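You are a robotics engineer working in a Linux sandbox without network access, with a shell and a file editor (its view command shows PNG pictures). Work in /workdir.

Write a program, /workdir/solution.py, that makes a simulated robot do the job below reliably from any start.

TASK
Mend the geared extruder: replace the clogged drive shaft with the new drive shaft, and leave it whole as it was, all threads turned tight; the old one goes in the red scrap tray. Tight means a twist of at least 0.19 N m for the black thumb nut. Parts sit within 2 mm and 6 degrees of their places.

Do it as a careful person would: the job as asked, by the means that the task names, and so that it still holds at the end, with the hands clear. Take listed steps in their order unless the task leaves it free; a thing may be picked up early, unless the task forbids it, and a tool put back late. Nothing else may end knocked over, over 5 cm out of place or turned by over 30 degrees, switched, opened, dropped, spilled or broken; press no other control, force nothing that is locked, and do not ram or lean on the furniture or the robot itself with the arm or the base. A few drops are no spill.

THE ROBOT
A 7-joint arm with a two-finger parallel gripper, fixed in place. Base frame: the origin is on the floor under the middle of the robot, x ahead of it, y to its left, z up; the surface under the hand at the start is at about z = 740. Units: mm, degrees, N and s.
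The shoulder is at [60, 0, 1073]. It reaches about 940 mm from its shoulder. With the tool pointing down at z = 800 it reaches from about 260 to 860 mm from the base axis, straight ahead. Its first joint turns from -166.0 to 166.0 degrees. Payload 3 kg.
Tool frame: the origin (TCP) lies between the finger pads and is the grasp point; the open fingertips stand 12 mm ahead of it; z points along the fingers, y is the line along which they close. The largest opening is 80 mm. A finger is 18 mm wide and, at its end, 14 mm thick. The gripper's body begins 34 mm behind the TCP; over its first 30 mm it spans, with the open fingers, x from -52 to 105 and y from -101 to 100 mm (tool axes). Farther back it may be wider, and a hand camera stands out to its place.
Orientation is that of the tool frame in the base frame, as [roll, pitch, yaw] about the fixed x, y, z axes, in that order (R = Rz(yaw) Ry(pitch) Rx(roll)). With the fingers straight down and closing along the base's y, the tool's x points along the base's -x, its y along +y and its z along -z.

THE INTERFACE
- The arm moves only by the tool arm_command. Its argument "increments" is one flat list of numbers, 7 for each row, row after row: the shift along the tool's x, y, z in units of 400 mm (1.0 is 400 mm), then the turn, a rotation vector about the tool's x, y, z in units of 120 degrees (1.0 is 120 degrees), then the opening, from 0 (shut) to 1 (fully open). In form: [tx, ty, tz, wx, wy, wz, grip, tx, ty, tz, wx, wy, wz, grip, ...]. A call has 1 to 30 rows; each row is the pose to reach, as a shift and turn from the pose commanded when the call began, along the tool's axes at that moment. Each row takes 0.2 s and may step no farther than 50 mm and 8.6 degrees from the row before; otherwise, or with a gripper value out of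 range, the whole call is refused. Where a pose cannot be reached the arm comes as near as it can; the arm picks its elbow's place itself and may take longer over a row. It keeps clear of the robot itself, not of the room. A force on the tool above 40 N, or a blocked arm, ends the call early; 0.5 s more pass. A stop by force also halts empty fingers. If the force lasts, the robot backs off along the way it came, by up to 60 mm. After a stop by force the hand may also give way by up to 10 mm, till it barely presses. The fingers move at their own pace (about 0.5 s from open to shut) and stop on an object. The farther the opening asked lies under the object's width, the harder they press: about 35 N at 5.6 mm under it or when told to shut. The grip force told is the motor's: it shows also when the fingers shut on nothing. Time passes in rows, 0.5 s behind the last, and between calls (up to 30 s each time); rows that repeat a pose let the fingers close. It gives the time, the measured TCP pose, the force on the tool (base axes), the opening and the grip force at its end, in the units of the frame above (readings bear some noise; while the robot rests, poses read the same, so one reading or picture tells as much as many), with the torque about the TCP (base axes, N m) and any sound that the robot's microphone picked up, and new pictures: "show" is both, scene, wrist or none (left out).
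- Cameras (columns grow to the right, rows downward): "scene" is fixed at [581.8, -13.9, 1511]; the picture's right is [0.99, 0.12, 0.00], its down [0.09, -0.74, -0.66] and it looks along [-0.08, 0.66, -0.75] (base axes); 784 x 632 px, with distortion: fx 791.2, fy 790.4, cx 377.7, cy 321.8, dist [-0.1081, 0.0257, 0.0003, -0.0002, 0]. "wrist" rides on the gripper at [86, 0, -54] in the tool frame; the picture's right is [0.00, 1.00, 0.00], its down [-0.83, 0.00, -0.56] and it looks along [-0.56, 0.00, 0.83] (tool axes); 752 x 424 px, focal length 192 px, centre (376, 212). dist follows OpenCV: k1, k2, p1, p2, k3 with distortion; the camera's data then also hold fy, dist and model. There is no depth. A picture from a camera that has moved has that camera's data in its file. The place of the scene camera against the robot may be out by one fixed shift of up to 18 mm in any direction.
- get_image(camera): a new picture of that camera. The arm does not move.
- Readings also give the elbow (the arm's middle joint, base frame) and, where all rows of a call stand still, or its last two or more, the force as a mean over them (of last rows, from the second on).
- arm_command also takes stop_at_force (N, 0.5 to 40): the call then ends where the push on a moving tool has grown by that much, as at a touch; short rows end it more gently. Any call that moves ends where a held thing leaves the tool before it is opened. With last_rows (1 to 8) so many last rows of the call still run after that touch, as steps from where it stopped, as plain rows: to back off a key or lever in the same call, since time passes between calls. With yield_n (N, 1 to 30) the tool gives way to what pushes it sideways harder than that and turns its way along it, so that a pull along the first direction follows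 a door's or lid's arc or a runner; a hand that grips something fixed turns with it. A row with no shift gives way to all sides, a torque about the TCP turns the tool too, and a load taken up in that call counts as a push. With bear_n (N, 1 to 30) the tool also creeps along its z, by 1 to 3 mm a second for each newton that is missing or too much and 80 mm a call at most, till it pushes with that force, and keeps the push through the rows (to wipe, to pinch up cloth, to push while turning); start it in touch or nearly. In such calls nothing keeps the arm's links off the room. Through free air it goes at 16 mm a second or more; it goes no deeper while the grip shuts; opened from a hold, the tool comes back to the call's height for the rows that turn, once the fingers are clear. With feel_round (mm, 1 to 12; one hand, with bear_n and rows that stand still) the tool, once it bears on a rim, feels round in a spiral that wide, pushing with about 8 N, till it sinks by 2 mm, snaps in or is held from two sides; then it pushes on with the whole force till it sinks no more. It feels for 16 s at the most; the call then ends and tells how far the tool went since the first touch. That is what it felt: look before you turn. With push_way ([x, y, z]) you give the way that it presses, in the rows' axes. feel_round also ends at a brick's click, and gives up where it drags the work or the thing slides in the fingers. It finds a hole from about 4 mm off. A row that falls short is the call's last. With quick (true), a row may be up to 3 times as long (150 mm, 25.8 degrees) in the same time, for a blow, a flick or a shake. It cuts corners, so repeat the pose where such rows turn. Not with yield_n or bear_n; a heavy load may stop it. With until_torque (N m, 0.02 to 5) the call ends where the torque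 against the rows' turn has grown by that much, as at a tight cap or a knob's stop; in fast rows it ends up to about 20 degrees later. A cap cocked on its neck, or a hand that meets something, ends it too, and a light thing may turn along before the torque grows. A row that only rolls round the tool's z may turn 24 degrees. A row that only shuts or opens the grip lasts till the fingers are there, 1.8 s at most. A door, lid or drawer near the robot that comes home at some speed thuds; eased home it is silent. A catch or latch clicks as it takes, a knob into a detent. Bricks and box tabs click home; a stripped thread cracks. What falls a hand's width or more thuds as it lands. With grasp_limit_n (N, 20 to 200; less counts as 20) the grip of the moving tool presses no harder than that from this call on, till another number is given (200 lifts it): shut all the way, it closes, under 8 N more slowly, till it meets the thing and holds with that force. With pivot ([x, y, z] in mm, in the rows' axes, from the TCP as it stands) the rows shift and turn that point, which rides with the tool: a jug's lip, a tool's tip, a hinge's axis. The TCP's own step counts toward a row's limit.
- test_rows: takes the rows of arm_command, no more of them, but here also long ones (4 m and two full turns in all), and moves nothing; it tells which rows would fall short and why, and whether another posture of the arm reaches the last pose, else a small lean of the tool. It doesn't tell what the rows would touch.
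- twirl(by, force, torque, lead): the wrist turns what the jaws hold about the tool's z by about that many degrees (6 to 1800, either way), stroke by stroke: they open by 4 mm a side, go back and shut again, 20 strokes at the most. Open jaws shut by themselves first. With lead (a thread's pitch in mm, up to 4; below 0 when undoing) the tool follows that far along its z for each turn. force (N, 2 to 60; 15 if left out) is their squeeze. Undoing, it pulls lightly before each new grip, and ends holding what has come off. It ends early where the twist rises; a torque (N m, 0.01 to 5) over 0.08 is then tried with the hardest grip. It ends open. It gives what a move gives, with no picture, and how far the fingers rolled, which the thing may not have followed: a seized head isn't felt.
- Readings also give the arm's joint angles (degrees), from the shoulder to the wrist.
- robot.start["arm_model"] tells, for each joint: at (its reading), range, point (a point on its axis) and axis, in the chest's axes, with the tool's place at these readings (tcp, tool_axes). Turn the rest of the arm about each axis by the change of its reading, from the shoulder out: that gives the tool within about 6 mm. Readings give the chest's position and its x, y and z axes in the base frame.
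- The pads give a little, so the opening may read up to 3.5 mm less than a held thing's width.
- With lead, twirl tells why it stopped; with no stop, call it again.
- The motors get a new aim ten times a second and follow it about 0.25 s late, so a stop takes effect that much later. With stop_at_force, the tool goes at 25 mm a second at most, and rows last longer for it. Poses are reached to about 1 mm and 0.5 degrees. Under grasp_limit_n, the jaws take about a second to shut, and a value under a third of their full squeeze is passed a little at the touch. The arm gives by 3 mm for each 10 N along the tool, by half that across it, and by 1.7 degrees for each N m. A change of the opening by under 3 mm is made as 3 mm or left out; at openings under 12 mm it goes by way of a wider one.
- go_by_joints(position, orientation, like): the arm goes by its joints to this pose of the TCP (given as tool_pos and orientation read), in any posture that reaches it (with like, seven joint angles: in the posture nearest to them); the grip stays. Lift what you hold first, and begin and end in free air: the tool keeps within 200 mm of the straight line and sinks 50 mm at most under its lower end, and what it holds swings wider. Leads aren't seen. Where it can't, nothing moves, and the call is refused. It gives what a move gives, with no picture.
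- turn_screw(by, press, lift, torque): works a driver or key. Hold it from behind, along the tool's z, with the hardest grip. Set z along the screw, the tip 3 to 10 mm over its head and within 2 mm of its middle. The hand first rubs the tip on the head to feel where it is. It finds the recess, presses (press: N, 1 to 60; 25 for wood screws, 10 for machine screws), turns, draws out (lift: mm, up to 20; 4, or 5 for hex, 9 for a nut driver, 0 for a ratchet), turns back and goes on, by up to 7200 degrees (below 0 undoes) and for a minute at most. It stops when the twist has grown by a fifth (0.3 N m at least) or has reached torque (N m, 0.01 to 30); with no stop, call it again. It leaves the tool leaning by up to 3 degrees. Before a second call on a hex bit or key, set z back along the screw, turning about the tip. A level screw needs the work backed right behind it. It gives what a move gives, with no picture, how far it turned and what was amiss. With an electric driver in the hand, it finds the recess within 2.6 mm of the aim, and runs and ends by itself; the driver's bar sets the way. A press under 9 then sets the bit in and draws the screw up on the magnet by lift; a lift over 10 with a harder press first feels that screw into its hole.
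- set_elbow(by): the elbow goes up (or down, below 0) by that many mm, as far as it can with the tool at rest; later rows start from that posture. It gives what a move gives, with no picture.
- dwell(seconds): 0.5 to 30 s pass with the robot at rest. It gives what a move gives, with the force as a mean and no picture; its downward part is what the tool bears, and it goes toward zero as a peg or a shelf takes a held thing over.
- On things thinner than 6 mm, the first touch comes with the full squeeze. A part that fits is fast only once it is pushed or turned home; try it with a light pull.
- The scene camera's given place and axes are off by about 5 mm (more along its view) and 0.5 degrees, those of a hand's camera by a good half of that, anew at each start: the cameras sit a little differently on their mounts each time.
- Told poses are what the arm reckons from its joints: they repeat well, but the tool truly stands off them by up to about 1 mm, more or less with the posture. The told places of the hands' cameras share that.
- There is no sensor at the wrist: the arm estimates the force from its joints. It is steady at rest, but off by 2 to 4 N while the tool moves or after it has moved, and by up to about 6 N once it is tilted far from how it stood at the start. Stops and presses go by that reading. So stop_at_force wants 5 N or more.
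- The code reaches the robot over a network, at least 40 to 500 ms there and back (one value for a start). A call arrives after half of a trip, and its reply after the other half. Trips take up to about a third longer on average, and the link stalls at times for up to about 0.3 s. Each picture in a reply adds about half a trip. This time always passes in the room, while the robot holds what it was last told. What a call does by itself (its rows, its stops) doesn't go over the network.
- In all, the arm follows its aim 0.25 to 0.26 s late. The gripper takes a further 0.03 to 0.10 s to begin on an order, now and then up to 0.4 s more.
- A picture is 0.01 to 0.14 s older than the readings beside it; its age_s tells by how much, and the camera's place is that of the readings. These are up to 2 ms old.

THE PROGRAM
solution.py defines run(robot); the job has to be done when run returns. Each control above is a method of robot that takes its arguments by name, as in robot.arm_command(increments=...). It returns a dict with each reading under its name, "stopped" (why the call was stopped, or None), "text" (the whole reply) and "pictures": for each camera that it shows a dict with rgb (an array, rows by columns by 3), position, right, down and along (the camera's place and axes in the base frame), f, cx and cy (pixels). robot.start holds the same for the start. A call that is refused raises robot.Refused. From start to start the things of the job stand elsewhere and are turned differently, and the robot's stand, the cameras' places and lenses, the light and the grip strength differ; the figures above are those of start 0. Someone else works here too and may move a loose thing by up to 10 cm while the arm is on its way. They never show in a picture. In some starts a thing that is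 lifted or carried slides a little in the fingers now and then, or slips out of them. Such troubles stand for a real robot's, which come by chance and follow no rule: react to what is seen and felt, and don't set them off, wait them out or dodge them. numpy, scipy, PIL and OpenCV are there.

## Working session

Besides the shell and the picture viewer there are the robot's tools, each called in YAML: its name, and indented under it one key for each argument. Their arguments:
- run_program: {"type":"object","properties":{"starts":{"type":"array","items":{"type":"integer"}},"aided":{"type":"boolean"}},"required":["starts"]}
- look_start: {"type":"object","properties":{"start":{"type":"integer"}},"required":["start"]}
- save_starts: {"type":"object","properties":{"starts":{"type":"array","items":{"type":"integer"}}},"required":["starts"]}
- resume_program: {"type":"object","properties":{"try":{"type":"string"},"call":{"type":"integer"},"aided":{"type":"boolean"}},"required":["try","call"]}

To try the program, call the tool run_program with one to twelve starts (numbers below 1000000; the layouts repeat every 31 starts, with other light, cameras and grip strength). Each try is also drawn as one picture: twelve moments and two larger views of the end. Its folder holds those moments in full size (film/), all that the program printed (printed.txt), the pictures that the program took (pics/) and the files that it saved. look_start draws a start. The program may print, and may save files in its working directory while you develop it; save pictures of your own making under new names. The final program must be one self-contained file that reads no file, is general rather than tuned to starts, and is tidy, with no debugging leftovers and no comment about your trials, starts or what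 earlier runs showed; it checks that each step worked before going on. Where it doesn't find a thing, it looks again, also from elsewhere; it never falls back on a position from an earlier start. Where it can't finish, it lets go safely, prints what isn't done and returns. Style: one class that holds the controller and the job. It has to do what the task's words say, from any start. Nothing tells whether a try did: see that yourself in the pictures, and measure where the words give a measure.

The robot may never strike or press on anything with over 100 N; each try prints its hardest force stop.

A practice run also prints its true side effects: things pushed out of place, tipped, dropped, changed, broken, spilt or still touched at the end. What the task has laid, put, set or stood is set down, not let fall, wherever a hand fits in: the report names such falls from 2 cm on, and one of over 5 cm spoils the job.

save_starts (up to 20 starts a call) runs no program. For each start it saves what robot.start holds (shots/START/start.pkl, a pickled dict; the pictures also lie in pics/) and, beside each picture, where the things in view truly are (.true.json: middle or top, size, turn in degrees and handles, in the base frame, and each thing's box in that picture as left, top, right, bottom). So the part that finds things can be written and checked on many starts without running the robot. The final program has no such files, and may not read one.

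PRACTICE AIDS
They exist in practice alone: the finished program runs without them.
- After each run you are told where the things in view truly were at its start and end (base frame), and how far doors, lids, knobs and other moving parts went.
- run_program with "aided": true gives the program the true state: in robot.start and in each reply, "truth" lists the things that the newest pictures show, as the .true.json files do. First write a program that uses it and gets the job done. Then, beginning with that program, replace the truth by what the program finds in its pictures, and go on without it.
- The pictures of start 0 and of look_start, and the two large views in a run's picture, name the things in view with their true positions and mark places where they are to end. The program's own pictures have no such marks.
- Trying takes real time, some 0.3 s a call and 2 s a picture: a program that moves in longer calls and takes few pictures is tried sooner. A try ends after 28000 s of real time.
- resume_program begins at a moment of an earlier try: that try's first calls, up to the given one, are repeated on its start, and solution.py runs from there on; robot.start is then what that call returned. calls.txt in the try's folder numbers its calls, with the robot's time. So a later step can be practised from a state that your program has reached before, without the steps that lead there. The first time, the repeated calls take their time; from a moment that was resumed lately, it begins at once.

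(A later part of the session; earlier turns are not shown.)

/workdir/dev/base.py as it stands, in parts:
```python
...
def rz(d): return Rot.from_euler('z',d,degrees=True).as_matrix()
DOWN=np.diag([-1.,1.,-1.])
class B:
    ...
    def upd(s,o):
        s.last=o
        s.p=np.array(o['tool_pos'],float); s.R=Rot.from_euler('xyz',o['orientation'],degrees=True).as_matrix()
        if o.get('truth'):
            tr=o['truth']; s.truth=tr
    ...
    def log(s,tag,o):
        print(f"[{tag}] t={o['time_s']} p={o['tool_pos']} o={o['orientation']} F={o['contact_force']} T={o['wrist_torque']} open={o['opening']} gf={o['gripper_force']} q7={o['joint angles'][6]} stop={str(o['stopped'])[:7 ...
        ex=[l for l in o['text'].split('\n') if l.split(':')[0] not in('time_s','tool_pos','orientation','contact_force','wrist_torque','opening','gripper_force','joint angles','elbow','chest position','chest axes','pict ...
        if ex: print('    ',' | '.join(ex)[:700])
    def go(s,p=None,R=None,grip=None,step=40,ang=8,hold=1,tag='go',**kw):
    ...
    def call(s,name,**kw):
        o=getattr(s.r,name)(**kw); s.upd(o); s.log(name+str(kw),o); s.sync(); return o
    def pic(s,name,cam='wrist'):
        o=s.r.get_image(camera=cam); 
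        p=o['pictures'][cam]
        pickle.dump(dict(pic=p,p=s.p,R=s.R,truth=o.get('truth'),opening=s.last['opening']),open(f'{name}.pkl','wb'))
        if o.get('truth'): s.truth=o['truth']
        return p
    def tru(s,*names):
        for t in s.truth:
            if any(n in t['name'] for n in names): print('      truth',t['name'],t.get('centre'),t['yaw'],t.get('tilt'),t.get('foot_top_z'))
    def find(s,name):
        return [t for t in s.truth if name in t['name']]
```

resume_program:
  try: "010_start0"
  call: 143
  aided: true

```text
start 0: the program ran to its end; ended at 567 s after 40 calls; force stops 0; side effects: none; picture: runs/011_start0/film.png
truly, at the start (base frame, mm): idler bearing middle [543.0, 543.0, 775.0], turned -45.0 degrees; new drive shaft middle [370.0, 605.0, 775.0], turned -26.0 degrees; green bearing cover middle [559.0, 559.0, 791.0], turned -45.0 degrees; small white gear middle [587.0, 587.0, 807.0], turned 45.0 degrees; big white gear middle [559.0, 559.0, 808.0], turned -45.0 degrees; black thumb nut middle [515.0, 602.0, 803.0], turned -45.0 degrees; black thumb nut middle [602.0, 515.0, 803.0], turned -45.0 degrees; clogged drive shaft middle [559.0, 559.0, 790.0], turned -45.0 degrees; red scrap tray top [714.0, 424.0, 744.0], turned -45.0 degrees; orange shaft holder middle [449.0, 689.0, 747.0], turned -45.0 degrees
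truly, at the end (base frame, mm): idler bearing middle [543.0, 543.0, 775.0], turned -45.0 degrees; new drive shaft middle [559.0, 558.0, 790.0], turned -45.0 degrees; green bearing cover middle [559.0, 558.0, 791.0], turned -45.0 degrees; small white gear middle [587.0, 587.0, 807.0], turned 45.0 degrees; big white gear middle [524.0, 410.0, 752.0], turned -45.0 degrees; black thumb nut middle [449.0, 501.0, 747.0], turned 134.0 degrees; black thumb nut middle [490.0, 460.0, 747.0], turned 112.0 degrees; clogged drive shaft middle [714.0, 424.0, 779.0], turned -45.0 degrees; red scrap tray top [715.0, 424.0, 744.0], turned -45.0 degrees; orange shaft holder middle [449.0, 689.0, 747.0], turned -45.0 degrees; red scrap tray middle [715.0, 424.0, 754.0], turned -45.0 degrees; leaflet middle [716.0, 787.0, 873.0], turned -45.0 degrees; narrow terminal block middle [328.0, 789.0, 754.0], turned -45.0 degrees; wide terminal block middle [304.0, 813.0, 754.0], turned -45.0 degrees; white thumb nut middle [382.0, 870.0, 747.0], turned -45.0 degrees; white plug holder middle [290.0, 827.0, 745.0], turned -45.0 degrees
truly, parts that move: brown pizza box inner wall turns from 90 (shut) to 0 (open) degrees: 0 at the start, 0 to 0 on the way, 0 at the end; brown pizza box wall top turns from 90 (shut) to 0 (open) degrees: -0 at the start, -0 to -0 on the way, -0 at the end
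ne
[go] t=546.7 p=[534.5, 582.4, 842.2] o=[179.9, -0.2, -45.1] F=[-0.2, -1.0, -0.3] T=[0.16, -0.01, -0.09] open=31.6 gf=34.7 q7=-74.0 stop=None
      truth new drive shaft [559.0, 559.0, 790.0] -45.0 0 [756.0, 825.0]
      truth green bearing cover [560.0, 557.0, 835.0] -45.0 0 [829.0, 840.0]
[down 2 0] t=549.6 p=[533.3, 583.4, 818.9] o=[179.9, -0.1, -45.1] F=[-1.2, 2.5, 0.2] T=[0.03, -0.1, -0.1] open=31.6 gf=35.7 q7=-73.7 stop=stopped in row 10: the force on the tool changed by as much as was ask
      truth new drive shaft [559.0, 559.0, 790.0] -45.0 0 [755.0, 825.0]
      truth green bearing cover [559.0, 558.0, 812.0] -45.0 1 [806.0, 817.0]
[up] t=551.9 p=[534.6, 582.3, 842.5] o=[179.9, -0.2, -45.1] F=[0.7, 0.0, 0.5] T=[0.08, -0.07, 0.05] open=31.6 gf=35.4 q7=-74.0 stop=None
[go] t=553.1 p=[533.0, 582.0, 841.8] o=[179.9, -0.2, -45.1] F=[1.3, 0.4, 0.2] T=[0.04, 0.03, 0.05] open=31.6 gf=35.0 q7=-73.8 stop=None
      truth new drive shaft [559.0, 559.0, 790.0] -45.0 0 [756.0, 825.0]
      truth green bearing cover [559.0, 556.0, 835.0] -45.0 1 [829.0, 841.0]
[down 0 -2] t=556.0 p=[532.7, 583.3, 819.6] o=[-179.8, 0.1, -45.2] F=[0.8, 3.3, -0.5] T=[0.04, -0.19, -0.03] open=31.6 gf=35.2 q7=-73.6 stop=stopped in row 10: the force on the tool changed by as much as was ask
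      truth new drive shaft [559.0, 558.0, 790.0] -45.0 0 [755.0, 825.0]
      truth green bearing cover [558.0, 558.0, 812.0] -45.0 0 [807.0, 818.0]
[up] t=558.2 p=[532.9, 581.8, 842.2] o=[179.9, -0.2, -45.2] F=[0.4, 0.6, -1.1] T=[-0.04, -0.17, -0.17] open=31.6 gf=35.1 q7=-73.7 stop=None
[go] t=559.5 p=[533.6, 582.4, 841.8] o=[179.9, -0.2, -45.2] F=[-0.1, -0.1, 0.4] T=[-0.03, -0.17, -0.08] open=31.6 gf=34.7 q7=-73.8 stop=None
[down] t=563.5 p=[533.1, 583.5, 799.2] o=[179.9, -0.1, -45.3] F=[-0.1, 0.4, 1.0] T=[0.05, 0.01, 0.11] open=31.6 gf=34.4 q7=-73.4 stop=stopped in row 17: the force on the tool changed by as much as was ask
      truth new drive shaft [559.0, 558.0, 790.0] -45.0 0 [756.0, 825.0]
      truth green bearing cover [559.0, 558.0, 792.0] -45.0 1 [786.0, 797.0]
[go] t=565.1 p=[533.1, 583.5, 799.2] o=[179.9, -0.2, -45.2] F=[0.1, -0.3, 0.4] T=[-0.03, -0.04, 0.12] open=45.6 gf=0.0 q7=-73.4 stop=None
[go] t=566.4 p=[533.1, 583.3, 858.7] o=[179.9, -0.2, -45.2] F=[0.2, 0.4, 0.4] T=[-0.01, -0.06, -0.05] open=45.6 gf=0.1 q7=-73.9 stop=None
      truth new drive shaft [559.0, 558.0, 790.0] -45.0 0 [756.0, 825.0]
      truth green bearing cover [559.0, 558.0, 791.0] -45.0 0 [786.0, 796.0]
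```

```bash
cd /workdir; cut -c1-170 runs/011_start0/printed.txt | head -42
```

```text
[go] t=508.7 p=[417.0, 416.5, 830.4] o=[179.9, -0.2, -45.1] F=[-0.3, -0.1, 1.2] T=[0.16, -0.18, 0.12] open=46.2 gf=0.1 q7=-71.4 stop=None
[go] t=510.9 p=[417.0, 416.6, 752.7] o=[179.9, -0.2, -45.1] F=[0.9, 0.3, -0.6] T=[0.05, -0.02, 0.12] open=46.2 gf=0.0 q7=-66.5 stop=None
[grip] t=512.8 p=[417.0, 416.7, 752.8] o=[179.9, -0.2, -45.1] F=[0.8, 0.4, -0.1] T=[0.03, -0.02, 0.12] open=31.6 gf=34.9 q7=-66.5 stop=None
      truth green bearing cover [443.0, 391.0, 745.0] -45.0 0 [740.0, 750.0]
[go] t=515.3 p=[417.2, 416.5, 849.7] o=[179.9, -0.2, -45.1] F=[0.9, 0.9, 0.0] T=[0.07, 0.0, 0.06] open=31.6 gf=34.1 q7=-72.5 stop=None
[go] t=518.3 p=[532.3, 583.6, 849.1] o=[179.9, -0.2, -45.1] F=[-1.1, -0.5, -0.9] T=[0.1, -0.39, 0.02] open=31.6 gf=34.9 q7=-73.8 stop=None
[go] t=519.5 p=[532.4, 583.9, 841.0] o=[179.9, -0.2, -45.1] F=[-0.1, 0.6, 0.5] T=[-0.05, -0.19, 0.13] open=31.6 gf=34.2 q7=-73.8 stop=None
      truth green bearing cover [558.0, 558.0, 833.0] -45.0 0 [828.0, 839.0]
[go] t=521.0 p=[532.4, 583.9, 841.1] o=[179.9, -0.2, -45.1] F=[-0.2, 0.6, 0.5] T=[-0.08, -0.2, 0.16] open=31.6 gf=35.1 q7=-73.8 stop=None
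      truth new drive shaft [559.0, 559.0, 790.0] -45.0 0 [756.0, 825.0]
      truth green bearing cover [558.0, 558.0, 834.0] -45.0 0 [828.0, 839.0]
[down 0 0] t=525.3 p=[533.0, 583.9, 798.6] o=[179.9, -0.2, -45.1] F=[-0.2, -0.4, 2.4] T=[0.3, -0.06, 0.08] open=31.6 gf=34.8 q7=-73.5 stop=stopped in row 17: the force on
      truth new drive shaft [559.0, 559.0, 790.0] -45.0 0 [756.0, 825.0]
      truth green bearing cover [559.0, 558.0, 791.0] -45.0 0 [786.0, 796.0]
[up] t=528.4 p=[532.9, 583.8, 842.0] o=[179.9, -0.2, -45.1] F=[0.1, 1.0, 0.1] T=[-0.11, -0.07, 0.0] open=31.6 gf=35.1 q7=-73.9 stop=None
[go] t=529.6 p=[534.1, 583.0, 841.5] o=[179.9, -0.2, -45.1] F=[0.3, 2.1, 0.2] T=[-0.19, -0.05, -0.04] open=31.6 gf=34.8 q7=-74.0 stop=None
      truth new drive shaft [559.0, 559.0, 790.0] -45.0 0 [756.0, 825.0]
      truth green bearing cover [560.0, 558.0, 834.0] -45.0 0 [829.0, 839.0]
[down 1 0] t=533.9 p=[533.5, 583.5, 798.8] o=[179.9, -0.1, -45.2] F=[0.5, 0.6, 2.4] T=[0.11, 0.08, 0.09] open=31.6 gf=35.4 q7=-73.6 stop=stopped in row 17: the force on t
      truth new drive shaft [559.0, 558.0, 790.0] -45.0 0 [756.0, 825.0]
      truth green bearing cover [559.0, 558.0, 791.0] -45.0 0 [786.0, 796.0]
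[up] t=536.9 p=[533.3, 583.6, 841.4] o=[179.9, -0.2, -45.1] F=[0.7, -0.1, 0.0] T=[0.09, -0.1, -0.07] open=31.6 gf=35.4 q7=-73.9 stop=None
[go] t=538.2 p=[534.1, 584.8, 841.9] o=[179.9, -0.2, -45.1] F=[0.6, -0.3, -0.2] T=[0.15, -0.15, 0.05] open=31.6 gf=34.9 q7=-73.9 stop=None
      truth new drive shaft [559.0, 558.0, 790.0] -45.0 0 [756.0, 825.0]
      truth green bearing cover [560.0, 559.0, 834.0] -45.0 0 [829.0, 839.0]
[down 0 1] t=542.4 p=[533.7, 584.5, 798.6] o=[179.9, -0.1, -45.2] F=[0.0, -0.2, 0.8] T=[0.03, -0.06, 0.11] open=31.6 gf=35.2 q7=-73.6 stop=stopped in row 17: the force on
      truth new drive shaft [559.0, 559.0, 790.0] -45.0 0 [756.0, 825.0]
      truth green bearing cover [559.0, 559.0, 791.0] -45.0 0 [786.0, 797.0]
[up] t=545.4 p=[533.7, 584.6, 842.3] o=[179.9, -0.2, -45.1] F=[-0.9, -0.9, -0.6] T=[0.17, -0.24, -0.14] open=31.6 gf=35.5 q7=-73.9 stop=None
[go] t=546.7 p=[534.5, 582.4, 842.2] o=[179.9, -0.2, -45.1] F=[-0.2, -1.0, -0.3] T=[0.16, -0.01, -0.09] open=31.6 gf=34.7 q7=-74.0 stop=None
      truth new drive shaft [559.0, 559.0, 790.0] -45.0 0 [756.0, 825.0]
      truth green bearing cover [560.0, 557.0, 835.0] -45.0 0 [829.0, 840.0]
[down 2 0] t=549.6 p=[533.3, 583.4, 818.9] o=[179.9, -0.1, -45.1] F=[-1.2, 2.5, 0.2] T=[0.03, -0.1, -0.1] open=31.6 gf=35.7 q7=-73.7 stop=stopped in row 10: the force on 
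      truth new drive shaft [559.0, 559.0, 790.0] -45.0 0 [755.0, 825.0]
      truth green bearing cover [559.0, 558.0, 812.0] -45.0 1 [806.0, 817.0]
[up] t=551.9 p=[534.6, 582.3, 842.5] o=[179.9, -0.2, -45.1] F=[0.7, 0.0, 0.5] T=[0.08, -0.07, 0.05] open=31.6 gf=35.4 q7=-74.0 stop=None
[go] t=553.1 p=[533.0, 582.0, 841.8] o=[179.9, -0.2, -45.1] F=[1.3, 0.4, 0.2] T=[0.04, 0.03, 0.05] open=31.6 gf=35.0 q7=-73.8 stop=None
      truth new drive shaft [559.0, 559.0, 790.0] -45.0 0 [756.0, 825.0]
      truth green bearing cover [559.0, 556.0, 835.0] -45.0 1 [829.0, 841.0]
[down 0 -2] t=556.0 p=[532.7, 583.3, 819.6] o=[-179.8, 0.1, -45.2] F=[0.8, 3.3, -0.5] T=[0.04, -0.19, -0.03] open=31.6 gf=35.2 q7=-73.6 stop=stopped in row 10: the force 
      truth new drive shaft [559.0, 558.0, 790.0] -45.0 0 [755.0, 825.0]
      truth green bearing cover [558.0, 558.0, 812.0] -45.0 0 [807.0, 818.0]
```

```bash
cd /workdir; tail -1 runs/011_start0/calls.txt; cat > solution.py <<'E'
import sys; sys.path.insert(0,'/workdir/dev')
from base import *
def run(robot):
    b=B(robot)
    C=np.array([558.6,558.6,0]); E=rz(-45)
    W=lambda x,y,z: C+E@np.array([x,y,z],float)
    R0=E@rz(90)@DOWN; R1=rz(90)@R0
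    b.go(W(0,-100,900),R0,grip=38); b.pic('o')
    ts=sorted(b.find('black'),key=lambda t:-t['centre'][0])
    for i,x in enumerate((61.5,-61.5)):
        P=np.array(ts[i]['centre'])*[1,1,0]
        b.go(P+[0,0,850],R0,grip=36); b.go(P+[0,0,753.5],step=15,hold=2)
        b.go(grip=0,hold=4,tag='grip'); b.pic('c0'); b.tru('black')
        b.go(P+[0,0,840],step=15); b.go(W(x,0,840),step=20); b.go(W(x,0,826),hold=2); b.pic('c1'); b.tru('black')
        if i==0:
          for dx,dy in ((0,0),(1,0),(0,1.5),(2,0)):
            b.go(W(x+dx,dy,826),step=5,hold=2)
            b.go(W(x+dx,dy,805),step=2,stop_at_force=6,tag=f'down {dx} {dy}');  b.pic('x'); b.tru('black')
            b.go(b.cp*[1,1,0]+[0,0,826],step=5,hold=2,tag='up')
          b.go(W(x,0,826),step=5,hold=2)
        b.go(W(x,0,805),step=2,stop_at_force=6,tag=f'down');  b.pic('c2'); b.tru('black')
        for k in range(4):
            o=b.call('twirl',by=1800,force=30,lead=1.0,torque=0.3)
            b.pic('x'); b.tru('black')
            if o['stopped']: break
        b.grip=o['opening']/80
        b.go(b.cp+[0,0,60]); b.go(R=R0) 
E
```

```text
183 566.5 s get_image
```

resume_program:
  try: "011_start0"
  call: 183
  aided: true

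```text
start 0: the program ran to its end; ended at 787 s after 51 calls; force stops 0; side effects: none; picture: runs/012_start0/film.png
truly, at the start (base frame, mm): idler bearing middle [543.0, 543.0, 775.0], turned -45.0 degrees; new drive shaft middle [370.0, 605.0, 775.0], turned -26.0 degrees; green bearing cover middle [559.0, 559.0, 791.0], turned -45.0 degrees; small white gear middle [587.0, 587.0, 807.0], turned 45.0 degrees; big white gear middle [559.0, 559.0, 808.0], turned -45.0 degrees; black thumb nut middle [515.0, 602.0, 803.0], turned -45.0 degrees; black thumb nut middle [602.0, 515.0, 803.0], turned -45.0 degrees; clogged drive shaft middle [559.0, 559.0, 790.0], turned -45.0 degrees; red scrap tray top [714.0, 424.0, 744.0], turned -45.0 degrees; orange shaft holder middle [449.0, 689.0, 747.0], turned -45.0 degrees
truly, at the end (base frame, mm): idler bearing middle [543.0, 543.0, 775.0], turned -45.0 degrees; new drive shaft middle [559.0, 558.0, 790.0], turned -45.0 degrees; green bearing cover middle [559.0, 558.0, 791.0], turned -45.0 degrees; small white gear middle [587.0, 587.0, 807.0], turned 45.0 degrees; big white gear middle [521.0, 415.0, 752.0], turned -42.0 degrees; black thumb nut middle [481.0, 463.0, 747.0], turned 127.0 degrees; black thumb nut middle [602.0, 515.0, 803.0], turned -16.0 degrees; clogged drive shaft middle [714.0, 424.0, 779.0], turned -45.0 degrees; red scrap tray top [715.0, 424.0, 744.0], turned -45.0 degrees; orange shaft holder middle [449.0, 689.0, 747.0], turned -45.0 degrees; leaflet middle [716.0, 787.0, 873.0], turned -45.0 degrees; narrow terminal block middle [328.0, 789.0, 754.0], turned -45.0 degrees; red scrap tray middle [715.0, 424.0, 754.0], turned -45.0 degrees; wide terminal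 block middle [304.0, 813.0, 754.0], turned -45.0 degrees; white thumb nut middle [382.0, 870.0, 747.0], turned -45.0 degrees; white plug holder middle [290.0, 827.0, 745.0], turned -45.0 degrees
truly, parts that move: brown pizza box inner wall turns from 90 (shut) to 0 (open) degrees: 0 at the start, 0 to 0 on the way, 0 at the end; brown pizza box wall top turns from 90 (shut) to 0 (open) degrees: -0 at the start, -0 to -0 on the way, -0 at the end; brown pizza box front wall turns from 90 (shut) to 0 (open) degrees: -0 at the start, -0 to -0 on the way, -0 at the end; brown pizza box left front ear turns from 90 (shut) to 0 (open) degrees: -0 at the start, -0 to -0 on the way, -0 at the end
 0 [796.0, 811.0]
[go] t=766.0 p=[601.7, 514.3, 879.1] o=[-178.8, 1.2, -91.4] F=[-0.1, 0.5, -0.4] T=[0.05, -0.06, 0.0] open=39.4 gf=0.1 q7=-36.6 stop=None
[go] t=768.0 p=[602.3, 515.5, 879.6] o=[-180.0, -0.2, -134.8] F=[-0.1, 1.4, 0.8] T=[-0.27, -0.17, 0.03] open=39.4 gf=0.0 q7=3.3 stop=None
[go] t=769.6 p=[448.8, 500.6, 850.1] o=[-180.0, -0.1, -134.8] F=[-0.2, -0.8, 0.9] T=[0.27, -0.09, -0.06] open=35.6 gf=0.1 q7=14.1 stop=None
[go] t=772.1 p=[448.9, 500.7, 753.8] o=[-180.0, -0.2, -134.8] F=[0.0, 0.5, 0.6] T=[0.07, -0.1, -0.01] open=35.6 gf=0.1 q7=15.9 stop=None
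[grip] t=773.9 p=[448.9, 500.6, 753.8] o=[-180.0, -0.2, -134.8] F=[-0.1, 0.6, 0.6] T=[0.06, -0.1, -0.02] open=0.0 gf=27.4 q7=15.9 stop=None
      truth black thumb nut [481.0, 463.0, 747.0] 127.0 0 [740.0, 755.0]
      truth black thumb nut [602.0, 515.0, 803.0] -16.0 0 [796.0, 811.0]
[go] t=776.2 p=[449.0, 500.4, 839.5] o=[-180.0, -0.2, -134.8] F=[-0.5, 1.7, 0.2] T=[-0.07, -0.22, -0.02] open=0.0 gf=27.2 q7=14.3 stop=None
[go] t=778.5 p=[514.2, 601.5, 839.3] o=[-180.0, -0.2, -134.8] F=[0.5, 0.0, 0.5] T=[-0.06, -0.07, -0.04] open=0.0 gf=26.9 q7=13.2 stop=None
[go] t=779.7 p=[515.0, 601.9, 826.3] o=[-180.0, -0.2, -134.8] F=[0.7, 1.1, 0.0] T=[-0.1, -0.03, -0.03] open=0.0 gf=27.1 q7=13.2 stop=None
      truth black thumb nut [481.0, 463.0, 747.0] 127.0 0 [740.0, 755.0]
      truth black thumb nut [602.0, 515.0, 803.0] -16.0 0 [796.0, 811.0]
[down] t=781.6 p=[514.9, 601.7, 821.4] o=[-180.0, -0.2, -134.8] F=[-0.6, 0.3, 1.6] T=[0.02, -0.17, 0.13] open=0.0 gf=26.9 q7=13.2 stop=stopped in row 5: the force on the tool changed by as much as was aske
      truth black thumb nut [481.0, 463.0, 747.0] 127.0 0 [740.0, 755.0]
      truth black thumb nut [602.0, 515.0, 803.0] -16.0 0 [796.0, 811.0]
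[twirl{'by': 1800, 'force': 30, 'lead': 1.0, 'torque': 0.3}] t=784.0 p=[514.9, 601.7, 821.4] o=[-180.0, -0.2, -134.8] F=[-0.5, 0.4, 1.3] T=[0.03, -0.19, 0.13] open=0.0 gf=27.6 q7=13.2 stop=the jaws are shut, and hold nothing
     fingers rolled: 0.0 | strokes: 0 | stopped: the jaws are shut, and hold nothing
      truth black thumb nut [481.0, 463.0, 747.0] 127.0 0 [740.0, 755.0]
      truth black thumb nut [602.0, 515.0, 803.0] -16.0 0 [796.0, 811.0]
[go] t=785.5 p=[514.9, 601.4, 881.0] o=[-180.0, -0.2, -134.8] F=[0.6, 0.2, 0.4] T=[0.12, 0.06, 0.11] open=0.0 gf=27.4 q7=12.9 stop=None
[go] t=786.5 p=[514.7, 602.5, 881.8] o=[-179.8, 0.1, -135.2] F=[0.0, 0.5, 0.2] T=[0.06, -0.04, -0.06] open=0.0 gf=27.6 q7=13.5 stop=None
```

```bash
cd /workdir; cut -c1-230 runs/012_start0/printed.txt | grep -v -e '^\[go\]' -e '747.0\]'| head -40
```

```text
[grip] t=575.6 p=[492.1, 462.1, 762.2] o=[-179.4, 0.2, -135.3] F=[0.0, -0.6, 18.3] T=[-0.49, -0.34, 0.16] open=25.7 gf=34.6 q7=8.5 stop=None
      truth black thumb nut [490.0, 460.0, 748.0] 112.0 0 [740.0, 755.0]
      truth black thumb nut [601.0, 513.0, 816.0] 112.0 1 [809.0, 824.0]
[down 0 0] t=584.1 p=[603.0, 515.4, 830.6] o=[179.9, 0.4, -135.3] F=[0.8, 0.8, 2.3] T=[0.01, -0.08, 0.0] open=25.7 gf=35.4 q7=2.3 stop=stopped in row 3: the force on the tool changed by as much as was aske
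      truth black thumb nut [601.0, 513.0, 816.0] 112.0 1 [809.0, 824.0]
[up] t=585.6 p=[602.9, 515.5, 830.5] o=[179.9, 0.5, -135.3] F=[-1.6, -1.5, 8.7] T=[0.07, -0.18, -0.02] open=25.7 gf=34.5 q7=2.4 stop=None
[down 1 0] t=588.1 p=[603.1, 514.4, 830.6] o=[180.0, -0.1, -135.3] F=[-0.1, 0.8, 0.7] T=[-0.04, -0.15, -0.01] open=25.7 gf=34.6 q7=2.3 stop=stopped in row 3: the force on the tool changed by as much as was aske
      truth black thumb nut [601.0, 512.0, 816.0] 112.0 1 [809.0, 824.0]
[up] t=589.6 p=[603.2, 514.6, 830.6] o=[-180.0, 0.2, -135.3] F=[0.0, -0.7, 7.4] T=[-0.09, -0.04, -0.01] open=25.7 gf=34.4 q7=2.4 stop=None
[down 0 1.5] t=592.2 p=[604.5, 517.0, 823.5] o=[-179.9, 0.1, -135.3] F=[1.8, 0.8, 0.9] T=[0.12, -0.31, 0.13] open=25.7 gf=34.7 q7=2.5 stop=stopped in row 4: the force on the tool changed by as much as was aske
      truth black thumb nut [602.0, 515.0, 809.0] 113.0 0 [802.0, 817.0]
[up] t=593.7 p=[603.7, 516.5, 826.3] o=[-180.0, 0.2, -135.3] F=[4.8, 3.9, 0.3] T=[0.08, -0.04, 0.01] open=25.7 gf=34.9 q7=2.4 stop=None
[down 2 0] t=596.5 p=[602.6, 514.7, 826.0] o=[179.9, 0.7, -135.2] F=[3.6, 4.2, 1.0] T=[0.05, -0.05, -0.05] open=25.7 gf=34.9 q7=2.4 stop=stopped in row 4: the force on the tool changed by as much as was aske
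      truth black thumb nut [601.0, 513.0, 812.0] 116.0 12 [800.0, 823.0]
[up] t=597.9 p=[602.3, 514.5, 826.6] o=[-180.0, 0.5, -135.2] F=[5.7, 6.9, 1.0] T=[0.07, -0.12, 0.01] open=25.7 gf=34.9 q7=2.4 stop=None
[down] t=600.7 p=[602.3, 514.7, 824.8] o=[-180.0, 0.8, -135.2] F=[3.5, 3.3, 0.8] T=[0.1, -0.2, 0.1] open=25.7 gf=35.4 q7=2.5 stop=stopped in row 4: the force on the tool changed by as much as was aske
      truth black thumb nut [601.0, 514.0, 811.0] 117.0 13 [799.0, 822.0]
[twirl{'by': 1800, 'force': 30, 'lead': 1.0, 'torque': 0.3}] t=661.7 p=[602.1, 515.1, 822.9] o=[179.2, -0.9, 114.2] F=[-0.5, -0.2, 0.3] T=[0.13, -0.3, 0.06] open=40.6 gf=0.2 q7=104.1 stop=None
     fingers rolled: 1010.0 | strokes: 7
      truth black thumb nut [602.0, 515.0, 807.0] -172.0 0 [799.0, 814.0]
[twirl{'by': 1800, 'force': 30, 'lead': 1.0, 'torque': 0.3}] t=721.6 p=[602.3, 514.8, 820.2] o=[178.7, -0.3, 113.6] F=[0.6, 0.2, 1.6] T=[0.08, -0.08, 0.11] open=39.4 gf=0.0 q7=105.2 stop=None
     fingers rolled: 900.0 | strokes: 6
      truth black thumb nut [602.0, 515.0, 804.0] 9.0 0 [797.0, 812.0]
[twirl{'by': 1800, 'force': 30, 'lead': 1.0, 'torque': 0.3}] t=764.5 p=[602.1, 515.0, 819.1] o=[-178.8, 1.2, -91.4] F=[-0.2, 0.7, 0.8] T=[-0.06, -0.15, -0.05] open=39.4 gf=0.0 q7=-36.0 stop=the twist at the wrist rose to the torqu
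     fingers rolled: 365.0 | strokes: 5 | stopped: the twist at the wrist rose to the torque asked for
      truth black thumb nut [602.0, 515.0, 803.0] -16.0 0 [796.0, 811.0]
[grip] t=773.9 p=[448.9, 500.6, 753.8] o=[-180.0, -0.2, -134.8] F=[-0.1, 0.6, 0.6] T=[0.06, -0.1, -0.02] open=0.0 gf=27.4 q7=15.9 stop=None
      truth black thumb nut [602.0, 515.0, 803.0] -16.0 0 [796.0, 811.0]
      truth black thumb nut [602.0, 515.0, 803.0] -16.0 0 [796.0, 811.0]
[down] t=781.6 p=[514.9, 601.7, 821.4] o=[-180.0, -0.2, -134.8] F=[-0.6, 0.3, 1.6] T=[0.02, -0.17, 0.13] open=0.0 gf=26.9 q7=13.2 stop=stopped in row 5: the force on the tool changed by as much as was aske
      truth black thumb nut [602.0, 515.0, 803.0] -16.0 0 [796.0, 811.0]
[twirl{'by': 1800, 'force': 30, 'lead': 1.0, 'torque': 0.3}] t=784.0 p=[514.9, 601.7, 821.4] o=[-180.0, -0.2, -134.8] F=[-0.5, 0.4, 1.3] T=[0.03, -0.19, 0.13] open=0.0 gf=27.6 q7=13.2 stop=the jaws are shut, and hold nothing
     fingers rolled: 0.0 | strokes: 0 | stopped: the jaws are shut, and hold nothing
      truth black thumb nut [602.0, 515.0, 803.0] -16.0 0 [796.0, 811.0]
```

```bash
cd /workdir; grep -n twirl runs/012_start0/calls.txt | tail -5; cat > solution.py <<'E'
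import sys; sys.path.insert(0,'/workdir/dev')
from base import *
def run(robot):
    b=B(robot)
    C=np.array([558.6,558.6,0]); E=rz(-45)
    W=lambda x,y,z: C+E@np.array([x,y,z],float)
    R0=E@rz(90)@DOWN; R1=rz(90)@R0
    b.go(b.cp+[0,0,60],grip=40); b.go(W(0,-100,900),R0); b.pic('o')
    t=b.find('big')[0]; P=np.array(t['centre'])*[1,1,0]; Rg=rz(t['yaw']+45)@R0
    b.go(P+[0,0,850],Rg,grip=32); b.go(P+[0,0,765],step=15,hold=2)
    b.go(grip=0,hold=4,tag='grip'); b.pic('c0'); b.tru('big')
    b.go(P+[0,0,860],step=15); b.go(W(0,0,860),R0,step=20); b.go(W(0,0,853),hold=2); b.pic('c1'); b.tru('big')
    for dx,dy,a in ((0,0,0),(1,0,0),(0,-1,0),(0,0,3),(0,0,-6),(0,0,12),(0,0,25)):
        b.go(W(dx,dy,853),rz(a)@R0,step=5,hold=2)
        b.go(W(dx,dy,815),step=3,stop_at_force=6,tag=f'down {dx} {dy} {a}');  b.pic('x'); b.tru('big','new','small')
        b.go(b.cp*[1,1,0]+[0,0,853],step=5,hold=2,tag='up')
    b.go(W(0,0,900),R0); b.go(W(0,-200,900)); b.go(W(100,-150,780)); b.go(W(100,-150,755),step=3,stop_at_force=6); b.go(grip=40,hold=3); b.go(b.cp+[0,0,120])
    b.go(W(61.5,0,860),rz(90)@R0); b.go(W(61.5,0,810),step=15,hold=2)
    b.go(grip=0,hold=4,tag='grip'); b.pic('c0'); b.tru('black')
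    for k in range(5): b.go(R=rz(4)@b.cR,hold=2,tag='undo')
    b.pic('c0'); b.tru('black')
    for k in range(22): 
        b.go(R=rz(-5)@b.cR,hold=2,tag=f'do {5*(k+1)}')
    b.pic('c0'); b.tru('black')
E
```

```text
42:42 380.1 s twirl
213:213 661.7 s twirl
215:215 721.6 s twirl
217:217 764.5 s twirl
231:231 784.0 s twirl
```

resume_program:
  try: "012_start0"
  call: 218
  aided: true

```text
start 0: the program ran to its end; ended at 874 s after 78 calls; force stops 0; side effects: ex nut is still touched; picture: runs/013_start0/film.png
truly, at the start (base frame, mm): idler bearing middle [543.0, 543.0, 775.0], turned -45.0 degrees; new drive shaft middle [370.0, 605.0, 775.0], turned -26.0 degrees; green bearing cover middle [559.0, 559.0, 791.0], turned -45.0 degrees; small white gear middle [587.0, 587.0, 807.0], turned 45.0 degrees; big white gear middle [559.0, 559.0, 808.0], turned -45.0 degrees; black thumb nut middle [515.0, 602.0, 803.0], turned -45.0 degrees; black thumb nut middle [602.0, 515.0, 803.0], turned -45.0 degrees; clogged drive shaft middle [559.0, 559.0, 790.0], turned -45.0 degrees; red scrap tray top [714.0, 424.0, 744.0], turned -45.0 degrees; orange shaft holder middle [449.0, 689.0, 747.0], turned -45.0 degrees
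truly, at the end (base frame, mm): idler bearing middle [543.0, 543.0, 775.0], turned -45.0 degrees; new drive shaft middle [559.0, 558.0, 790.0], turned -45.0 degrees; green bearing cover middle [559.0, 558.0, 791.0], turned -45.0 degrees; small white gear middle [587.0, 587.0, 807.0], turned 45.0 degrees; big white gear middle [570.0, 365.0, 752.0], turned -39.0 degrees; black thumb nut middle [449.0, 501.0, 747.0], turned 134.0 degrees; black thumb nut middle [602.0, 515.0, 803.0], turned -31.0 degrees; clogged drive shaft middle [714.0, 424.0, 779.0], turned -45.0 degrees; red scrap tray top [715.0, 424.0, 744.0], turned -45.0 degrees; red scrap tray middle [715.0, 424.0, 754.0], turned -45.0 degrees; orange shaft holder middle [449.0, 689.0, 747.0], turned -45.0 degrees; leaflet middle [716.0, 787.0, 873.0], turned -45.0 degrees; brown pizza box inner wall middle [771.0, 234.0, 741.0], turned to 0.0 degrees (shut 90.0, open 0.0); brown pizza box wall top middle [790.0, 214.0, 741.0], turned to -0.0 degrees (shut 90.0, open 0.0); brown pizza box left front ear middle [884.0, 270.0, 741.0], turned to -0.0 degrees (shut 90.0, open 0.0); brown pizza box front wall middle [810.0, 194.0, 741.0], turned to -0.0 degrees (shut 90.0, open 0.0)
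truly, parts that move: brown pizza box inner wall turns from 90 (shut) to 0 (open) degrees: 0 at the start, 0 to 0 on the way, 0 at the end; brown pizza box wall top turns from 90 (shut) to 0 (open) degrees: -0 at the start, -0 to -0 on the way, -0 at the end; brown pizza box left front ear turns from 90 (shut) to 0 (open) degrees: -0 at the start, -0 to -0 on the way, -0 at the end; brown pizza box front wall turns from 90 (shut) to 0 (open) degrees: -0 at the start, -0 to -0 on the way, -0 at the end
809.9] o=[-180.0, 0.1, -54.4] F=[2.1, 8.4, 1.2] T=[-0.06, -0.29, 0.28] open=26.4 gf=34.6 q7=-70.9 stop=None
[do 35] t=854.7 p=[602.0, 515.4, 809.9] o=[-180.0, 0.2, -59.8] F=[2.3, 4.5, 0.6] T=[0.16, -0.28, 0.28] open=26.4 gf=34.5 q7=-66.0 stop=None
[do 40] t=856.0 p=[601.9, 515.6, 809.9] o=[-180.0, 0.2, -64.8] F=[4.6, 6.6, 0.9] T=[0.02, -0.23, 0.26] open=26.4 gf=35.5 q7=-61.4 stop=None
[do 45] t=857.2 p=[602.3, 514.9, 809.9] o=[-179.8, 0.2, -70.1] F=[4.8, 4.4, 1.2] T=[0.09, -0.15, 0.02] open=26.0 gf=34.8 q7=-56.5 stop=None
[do 50] t=858.5 p=[602.2, 515.3, 810.0] o=[-179.8, 0.3, -74.6] F=[2.7, 2.0, 1.2] T=[0.03, 0.02, 0.4] open=25.7 gf=35.2 q7=-52.3 stop=None
[do 55] t=859.7 p=[602.2, 515.4, 810.0] o=[-179.9, 0.3, -79.3] F=[3.1, 2.2, 0.3] T=[0.04, -0.21, 0.46] open=26.0 gf=34.5 q7=-48.0 stop=None
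[do 60] t=860.9 p=[602.3, 515.4, 810.0] o=[-180.0, 0.3, -84.3] F=[5.3, 3.5, 0.9] T=[0.11, 0.38, 0.17] open=26.4 gf=34.9 q7=-43.4 stop=None
[do 65] t=862.2 p=[602.4, 515.0, 810.0] o=[-180.0, 0.3, -89.8] F=[3.7, 2.2, 0.4] T=[0.08, 0.11, -0.04] open=26.4 gf=34.9 q7=-38.4 stop=None
[do 70] t=863.4 p=[602.4, 514.6, 809.9] o=[-180.0, 0.0, -94.8] F=[2.9, 0.7, 1.1] T=[0.05, -0.15, 0.18] open=26.4 gf=35.2 q7=-33.8 stop=None
[do 75] t=864.7 p=[602.5, 515.1, 809.9] o=[180.0, 0.1, -99.9] F=[5.4, 4.6, -0.1] T=[0.12, -0.17, -0.03] open=26.0 gf=34.6 q7=-29.0 stop=None
[do 80] t=865.9 p=[602.3, 514.4, 809.9] o=[180.0, 0.1, -104.7] F=[6.0, 3.5, 0.0] T=[-0.05, -0.03, 0.1] open=25.7 gf=34.8 q7=-24.7 stop=None
[do 85] t=867.1 p=[602.4, 514.6, 809.8] o=[-179.9, 0.0, -109.2] F=[5.2, 0.4, 1.5] T=[0.18, 0.0, 0.27] open=26.0 gf=34.9 q7=-20.4 stop=None
[do 90] t=868.4 p=[602.4, 514.7, 809.8] o=[180.0, 0.0, -114.6] F=[4.6, 0.7, 0.5] T=[0.12, -0.08, 0.34] open=26.4 gf=34.8 q7=-15.6 stop=None
[do 95] t=869.6 p=[602.3, 514.5, 809.7] o=[180.0, -0.1, -119.7] F=[2.6, 0.9, -0.5] T=[-0.18, -0.27, 0.26] open=26.4 gf=35.3 q7=-10.9 stop=None
[do 100] t=870.9 p=[602.1, 514.3, 809.7] o=[-180.0, -0.1, -124.6] F=[2.7, 0.1, 1.7] T=[0.07, -0.01, 0.11] open=26.4 gf=34.8 q7=-6.4 stop=None
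[do 105] t=872.1 p=[601.9, 514.2, 809.6] o=[180.0, -0.1, -129.9] F=[3.0, -0.4, 1.7] T=[-0.15, -0.09, 0.16] open=26.0 gf=35.4 q7=-1.5 stop=None
[do 110] t=873.4 p=[601.9, 514.4, 809.6] o=[-180.0, -0.2, -134.8] F=[2.4, -0.3, 0.7] T=[-0.05, 0.14, 0.3] open=25.7 gf=35.2 q7=2.9 stop=None
      truth black thumb nut [449.0, 501.0, 747.0] 134.0 0 [740.0, 755.0]
      truth black thumb nut [602.0, 515.0, 803.0] -31.0 0 [796.0, 811.0]
```

```bash
cd /workdir; cut -c1-130 runs/013_start0/printed.txt | grep -v -e '^\[go\]' -e '^\[up\]' -e '747.0\]'| head -62
```

```text
[grip] t=773.8 p=[521.5, 414.7, 765.6] o=[-179.8, 0.0, -131.9] F=[-0.4, 0.4, 1.1] T=[0.05, -0.12, -0.03] open=0.0 gf=27.3 q7=2.7 s
      truth big white gear [555.0, 376.0, 752.0] -42.0 0 [740.0, 765.0]
      truth big white gear [555.0, 376.0, 752.0] -42.0 0 [740.0, 765.0]
[down 0 0 0] t=783.7 p=[559.6, 558.7, 837.5] o=[180.0, -0.1, -134.9] F=[0.0, -0.1, 1.5] T=[0.18, -0.23, 0.11] open=0.0 gf=27.0 q7=
      truth new drive shaft [559.0, 558.0, 790.0] -45.0 0 [755.0, 825.0]
      truth small white gear [587.0, 587.0, 807.0] 45.0 0 [797.0, 816.0]
      truth big white gear [555.0, 376.0, 752.0] -42.0 0 [740.0, 765.0]
[down 1 0 0] t=789.2 p=[559.5, 557.7, 837.2] o=[180.0, -0.1, -134.9] F=[-0.3, 1.0, 1.0] T=[-0.01, -0.14, 0.18] open=0.0 gf=27.1 q7
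      truth new drive shaft [559.0, 558.0, 790.0] -45.0 0 [755.0, 825.0]
      truth small white gear [587.0, 587.0, 807.0] 45.0 0 [797.0, 816.0]
      truth big white gear [555.0, 376.0, 752.0] -42.0 0 [740.0, 765.0]
[down 0 -1 0] t=794.8 p=[557.4, 558.2, 837.4] o=[180.0, -0.1, -134.9] F=[-0.3, 0.5, 1.1] T=[-0.04, -0.17, 0.0] open=0.0 gf=27.5 q7
      truth new drive shaft [559.0, 558.0, 790.0] -45.0 0 [755.0, 825.0]
      truth small white gear [587.0, 587.0, 807.0] 45.0 0 [797.0, 816.0]
      truth big white gear [555.0, 376.0, 752.0] -42.0 0 [740.0, 765.0]
[down 0 0 3] t=800.4 p=[558.8, 558.5, 837.5] o=[-179.7, 0.2, -132.4] F=[0.4, 0.8, 0.8] T=[0.09, -0.15, -0.02] open=0.0 gf=26.9 q7=
      truth new drive shaft [559.0, 558.0, 790.0] -45.0 0 [755.0, 825.0]
      truth small white gear [587.0, 587.0, 807.0] 45.0 0 [797.0, 816.0]
      truth big white gear [555.0, 376.0, 752.0] -42.0 0 [740.0, 765.0]
[down 0 0 -6] t=806.1 p=[558.5, 558.5, 837.4] o=[179.7, 0.0, -140.7] F=[0.6, 0.7, 1.3] T=[0.01, 0.0, 0.15] open=0.0 gf=27.1 q7=13.
      truth new drive shaft [559.0, 558.0, 790.0] -45.0 0 [755.0, 825.0]
      truth small white gear [587.0, 587.0, 807.0] 45.0 0 [797.0, 816.0]
      truth big white gear [555.0, 376.0, 752.0] -42.0 0 [740.0, 765.0]
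[down 0 0 12] t=812.1 p=[558.6, 558.3, 837.5] o=[179.8, -0.1, -123.3] F=[1.0, 0.6, 0.3] T=[-0.02, -0.15, 0.22] open=0.0 gf=27.1 q7
      truth new drive shaft [559.0, 558.0, 790.0] -45.0 0 [755.0, 825.0]
      truth small white gear [587.0, 587.0, 807.0] 45.0 0 [797.0, 816.0]
      truth big white gear [555.0, 376.0, 752.0] -42.0 0 [740.0, 765.0]
[down 0 0 25] t=817.9 p=[558.0, 558.9, 837.5] o=[-179.7, 0.2, -109.9] F=[-0.5, 0.3, 0.7] T=[0.04, -0.15, -0.01] open=0.0 gf=27.3 q
      truth new drive shaft [559.0, 558.0, 790.0] -45.0 0 [755.0, 825.0]
      truth small white gear [587.0, 587.0, 807.0] 45.0 0 [797.0, 816.0]
      truth big white gear [555.0, 376.0, 752.0] -42.0 0 [740.0, 765.0]
[grip] t=839.4 p=[601.6, 515.6, 810.0] o=[180.0, 0.0, -44.9] F=[1.0, -0.6, 2.5] T=[-0.04, 0.11, 0.1] open=26.4 gf=34.8 q7=-79.6 st
      truth black thumb nut [602.0, 515.0, 803.0] -16.0 0 [796.0, 811.0]
[undo] t=840.9 p=[601.9, 515.1, 810.1] o=[-179.9, 0.1, -41.4] F=[3.0, 1.7, 1.3] T=[-0.25, 0.15, -0.08] open=26.4 gf=35.1 q7=-82.9 
[undo] t=842.1 p=[602.0, 515.0, 810.1] o=[-179.8, 0.0, -37.4] F=[6.4, 6.3, 0.0] T=[-0.31, 0.14, 0.03] open=26.0 gf=35.0 q7=-86.6 s
[undo] t=843.4 p=[601.4, 515.5, 810.1] o=[-179.8, 0.0, -33.0] F=[4.4, 2.7, 0.7] T=[-0.25, 0.23, 0.1] open=25.7 gf=35.2 q7=-90.6 st
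[undo] t=844.6 p=[601.5, 515.3, 810.1] o=[-179.9, 0.0, -29.6] F=[-0.7, -1.8, 3.6] T=[0.19, 0.09, -0.17] open=25.7 gf=34.6 q7=-93.8
[undo] t=845.9 p=[601.5, 515.3, 810.1] o=[-180.0, 0.0, -25.4] F=[-0.5, 0.3, 2.4] T=[0.12, 0.0, -0.12] open=25.7 gf=34.7 q7=-97.7 s
      truth black thumb nut [602.0, 515.0, 803.0] -10.0 0 [796.0, 811.0]
[do 5] t=847.3 p=[601.5, 515.3, 810.1] o=[180.0, 0.0, -29.4] F=[0.1, -1.0, 1.0] T=[0.12, -0.18, 0.35] open=25.7 gf=35.4 q7=-94.0 s
[do 10] t=848.6 p=[601.5, 515.4, 810.0] o=[180.0, 0.0, -34.5] F=[1.5, 2.4, 1.2] T=[-0.21, 0.15, 0.15] open=25.7 gf=34.7 q7=-89.3 s
[do 15] t=849.8 p=[601.6, 515.5, 810.0] o=[180.0, 0.1, -39.6] F=[0.6, -0.6, 1.4] T=[-0.12, 0.23, 0.23] open=25.7 gf=34.7 q7=-84.6 
[do 20] t=851.0 p=[601.6, 515.6, 810.0] o=[180.0, 0.1, -44.3] F=[2.4, 5.6, 0.5] T=[-0.02, 0.05, 0.39] open=26.0 gf=35.0 q7=-80.3 s
[do 25] t=852.3 p=[601.8, 515.5, 810.0] o=[180.0, 0.1, -49.4] F=[2.7, 3.6, 1.8] T=[0.16, -0.13, 0.41] open=26.0 gf=35.8 q7=-75.6 s
[do 30] t=853.5 p=[601.5, 516.3, 809.9] o=[-180.0, 0.1, -54.4] F=[2.1, 8.4, 1.2] T=[-0.06, -0.29, 0.28] open=26.4 gf=34.6 q7=-70.9
[do 35] t=854.7 p=[602.0, 515.4, 809.9] o=[-180.0, 0.2, -59.8] F=[2.3, 4.5, 0.6] T=[0.16, -0.28, 0.28] open=26.4 gf=34.5 q7=-66.0 
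[do 40] t=856.0 p=[601.9, 515.6, 809.9] o=[-180.0, 0.2, -64.8] F=[4.6, 6.6, 0.9] T=[0.02, -0.23, 0.26] open=26.4 gf=35.5 q7=-61.4 
[do 45] t=857.2 p=[602.3, 514.9, 809.9] o=[-179.8, 0.2, -70.1] F=[4.8, 4.4, 1.2] T=[0.09, -0.15, 0.02] open=26.0 gf=34.8 q7=-56.5 
[do 50] t=858.5 p=[602.2, 515.3, 810.0] o=[-179.8, 0.3, -74.6] F=[2.7, 2.0, 1.2] T=[0.03, 0.02, 0.4] open=25.7 gf=35.2 q7=-52.3 st
[do 55] t=859.7 p=[602.2, 515.4, 810.0] o=[-179.9, 0.3, -79.3] F=[3.1, 2.2, 0.3] T=[0.04, -0.21, 0.46] open=26.0 gf=34.5 q7=-48.0 
[do 60] t=860.9 p=[602.3, 515.4, 810.0] o=[-180.0, 0.3, -84.3] F=[5.3, 3.5, 0.9] T=[0.11, 0.38, 0.17] open=26.4 gf=34.9 q7=-43.4 s
[do 65] t=862.2 p=[602.4, 515.0, 810.0] o=[-180.0, 0.3, -89.8] F=[3.7, 2.2, 0.4] T=[0.08, 0.11, -0.04] open=26.4 gf=34.9 q7=-38.4 
[do 70] t=863.4 p=[602.4, 514.6, 809.9] o=[-180.0, 0.0, -94.8] F=[2.9, 0.7, 1.1] T=[0.05, -0.15, 0.18] open=26.4 gf=35.2 q7=-33.8 
[do 75] t=864.7 p=[602.5, 515.1, 809.9] o=[180.0, 0.1, -99.9] F=[5.4, 4.6, -0.1] T=[0.12, -0.17, -0.03] open=26.0 gf=34.6 q7=-29.0
[do 80] t=865.9 p=[602.3, 514.4, 809.9] o=[180.0, 0.1, -104.7] F=[6.0, 3.5, 0.0] T=[-0.05, -0.03, 0.1] open=25.7 gf=34.8 q7=-24.7 
[do 85] t=867.1 p=[602.4, 514.6, 809.8] o=[-179.9, 0.0, -109.2] F=[5.2, 0.4, 1.5] T=[0.18, 0.0, 0.27] open=26.0 gf=34.9 q7=-20.4 s
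[do 90] t=868.4 p=[602.4, 514.7, 809.8] o=[180.0, 0.0, -114.6] F=[4.6, 0.7, 0.5] T=[0.12, -0.08, 0.34] open=26.4 gf=34.8 q7=-15.6 
[do 95] t=869.6 p=[602.3, 514.5, 809.7] o=[180.0, -0.1, -119.7] F=[2.6, 0.9, -0.5] T=[-0.18, -0.27, 0.26] open=26.4 gf=35.3 q7=-10
[do 100] t=870.9 p=[602.1, 514.3, 809.7] o=[-180.0, -0.1, -124.6] F=[2.7, 0.1, 1.7] T=[0.07, -0.01, 0.11] open=26.4 gf=34.8 q7=-6.
[do 105] t=872.1 p=[601.9, 514.2, 809.6] o=[180.0, -0.1, -129.9] F=[3.0, -0.4, 1.7] T=[-0.15, -0.09, 0.16] open=26.0 gf=35.4 q7=-1
[do 110] t=873.4 p=[601.9, 514.4, 809.6] o=[-180.0, -0.2, -134.8] F=[2.4, -0.3, 0.7] T=[-0.05, 0.14, 0.3] open=25.7 gf=35.2 q7=2.9
      truth black thumb nut [602.0, 515.0, 803.0] -31.0 0 [796.0, 811.0]
```

```bash
cd /workdir; cat > solution.py <<'E'
import sys; sys.path.insert(0,'/workdir/dev')
from base import *
def run(robot):
    b=B(robot); b.log=lambda *a:None
    C=np.array([558.6,558.6,0]); E=rz(-45)
    W=lambda x,y,z: C+E@np.array([x,y,z],float)
    R0=E@rz(90)@DOWN
    def st(tag,pic=True):
        o=b.r.dwell(seconds=0.5); y=None
        if pic:
            b.pic('x'); y=[t['yaw'] for t in b.find('black') if t['centre'][0]>590]
        print(tag,'yaw',round(o['orientation'][2]+90,1),'nut',y,'Tz',b.last['wrist_torque'][2],o['wrist_torque'][2],'F',o['contact_force'],'op',o['opening'],o['gripper_force'], 'sound' in b.last['text'])
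    for k in range(3): b.go(R=rz(-3)@b.cR); st('free cw',False)
    for k in range(3): b.go(R=rz(3)@b.cR); st('free ccw',False)
    b.go(W(61.5,0,808.8),R0,hold=2)
    b.go(grip=0,hold=4); st('grip')
    for k in range(20): b.go(R=rz(3)@b.cR); st('undo')
    for k in range(28): b.go(R=rz(-3)@b.cR); st('do')
E
```

```text
(no output)
```

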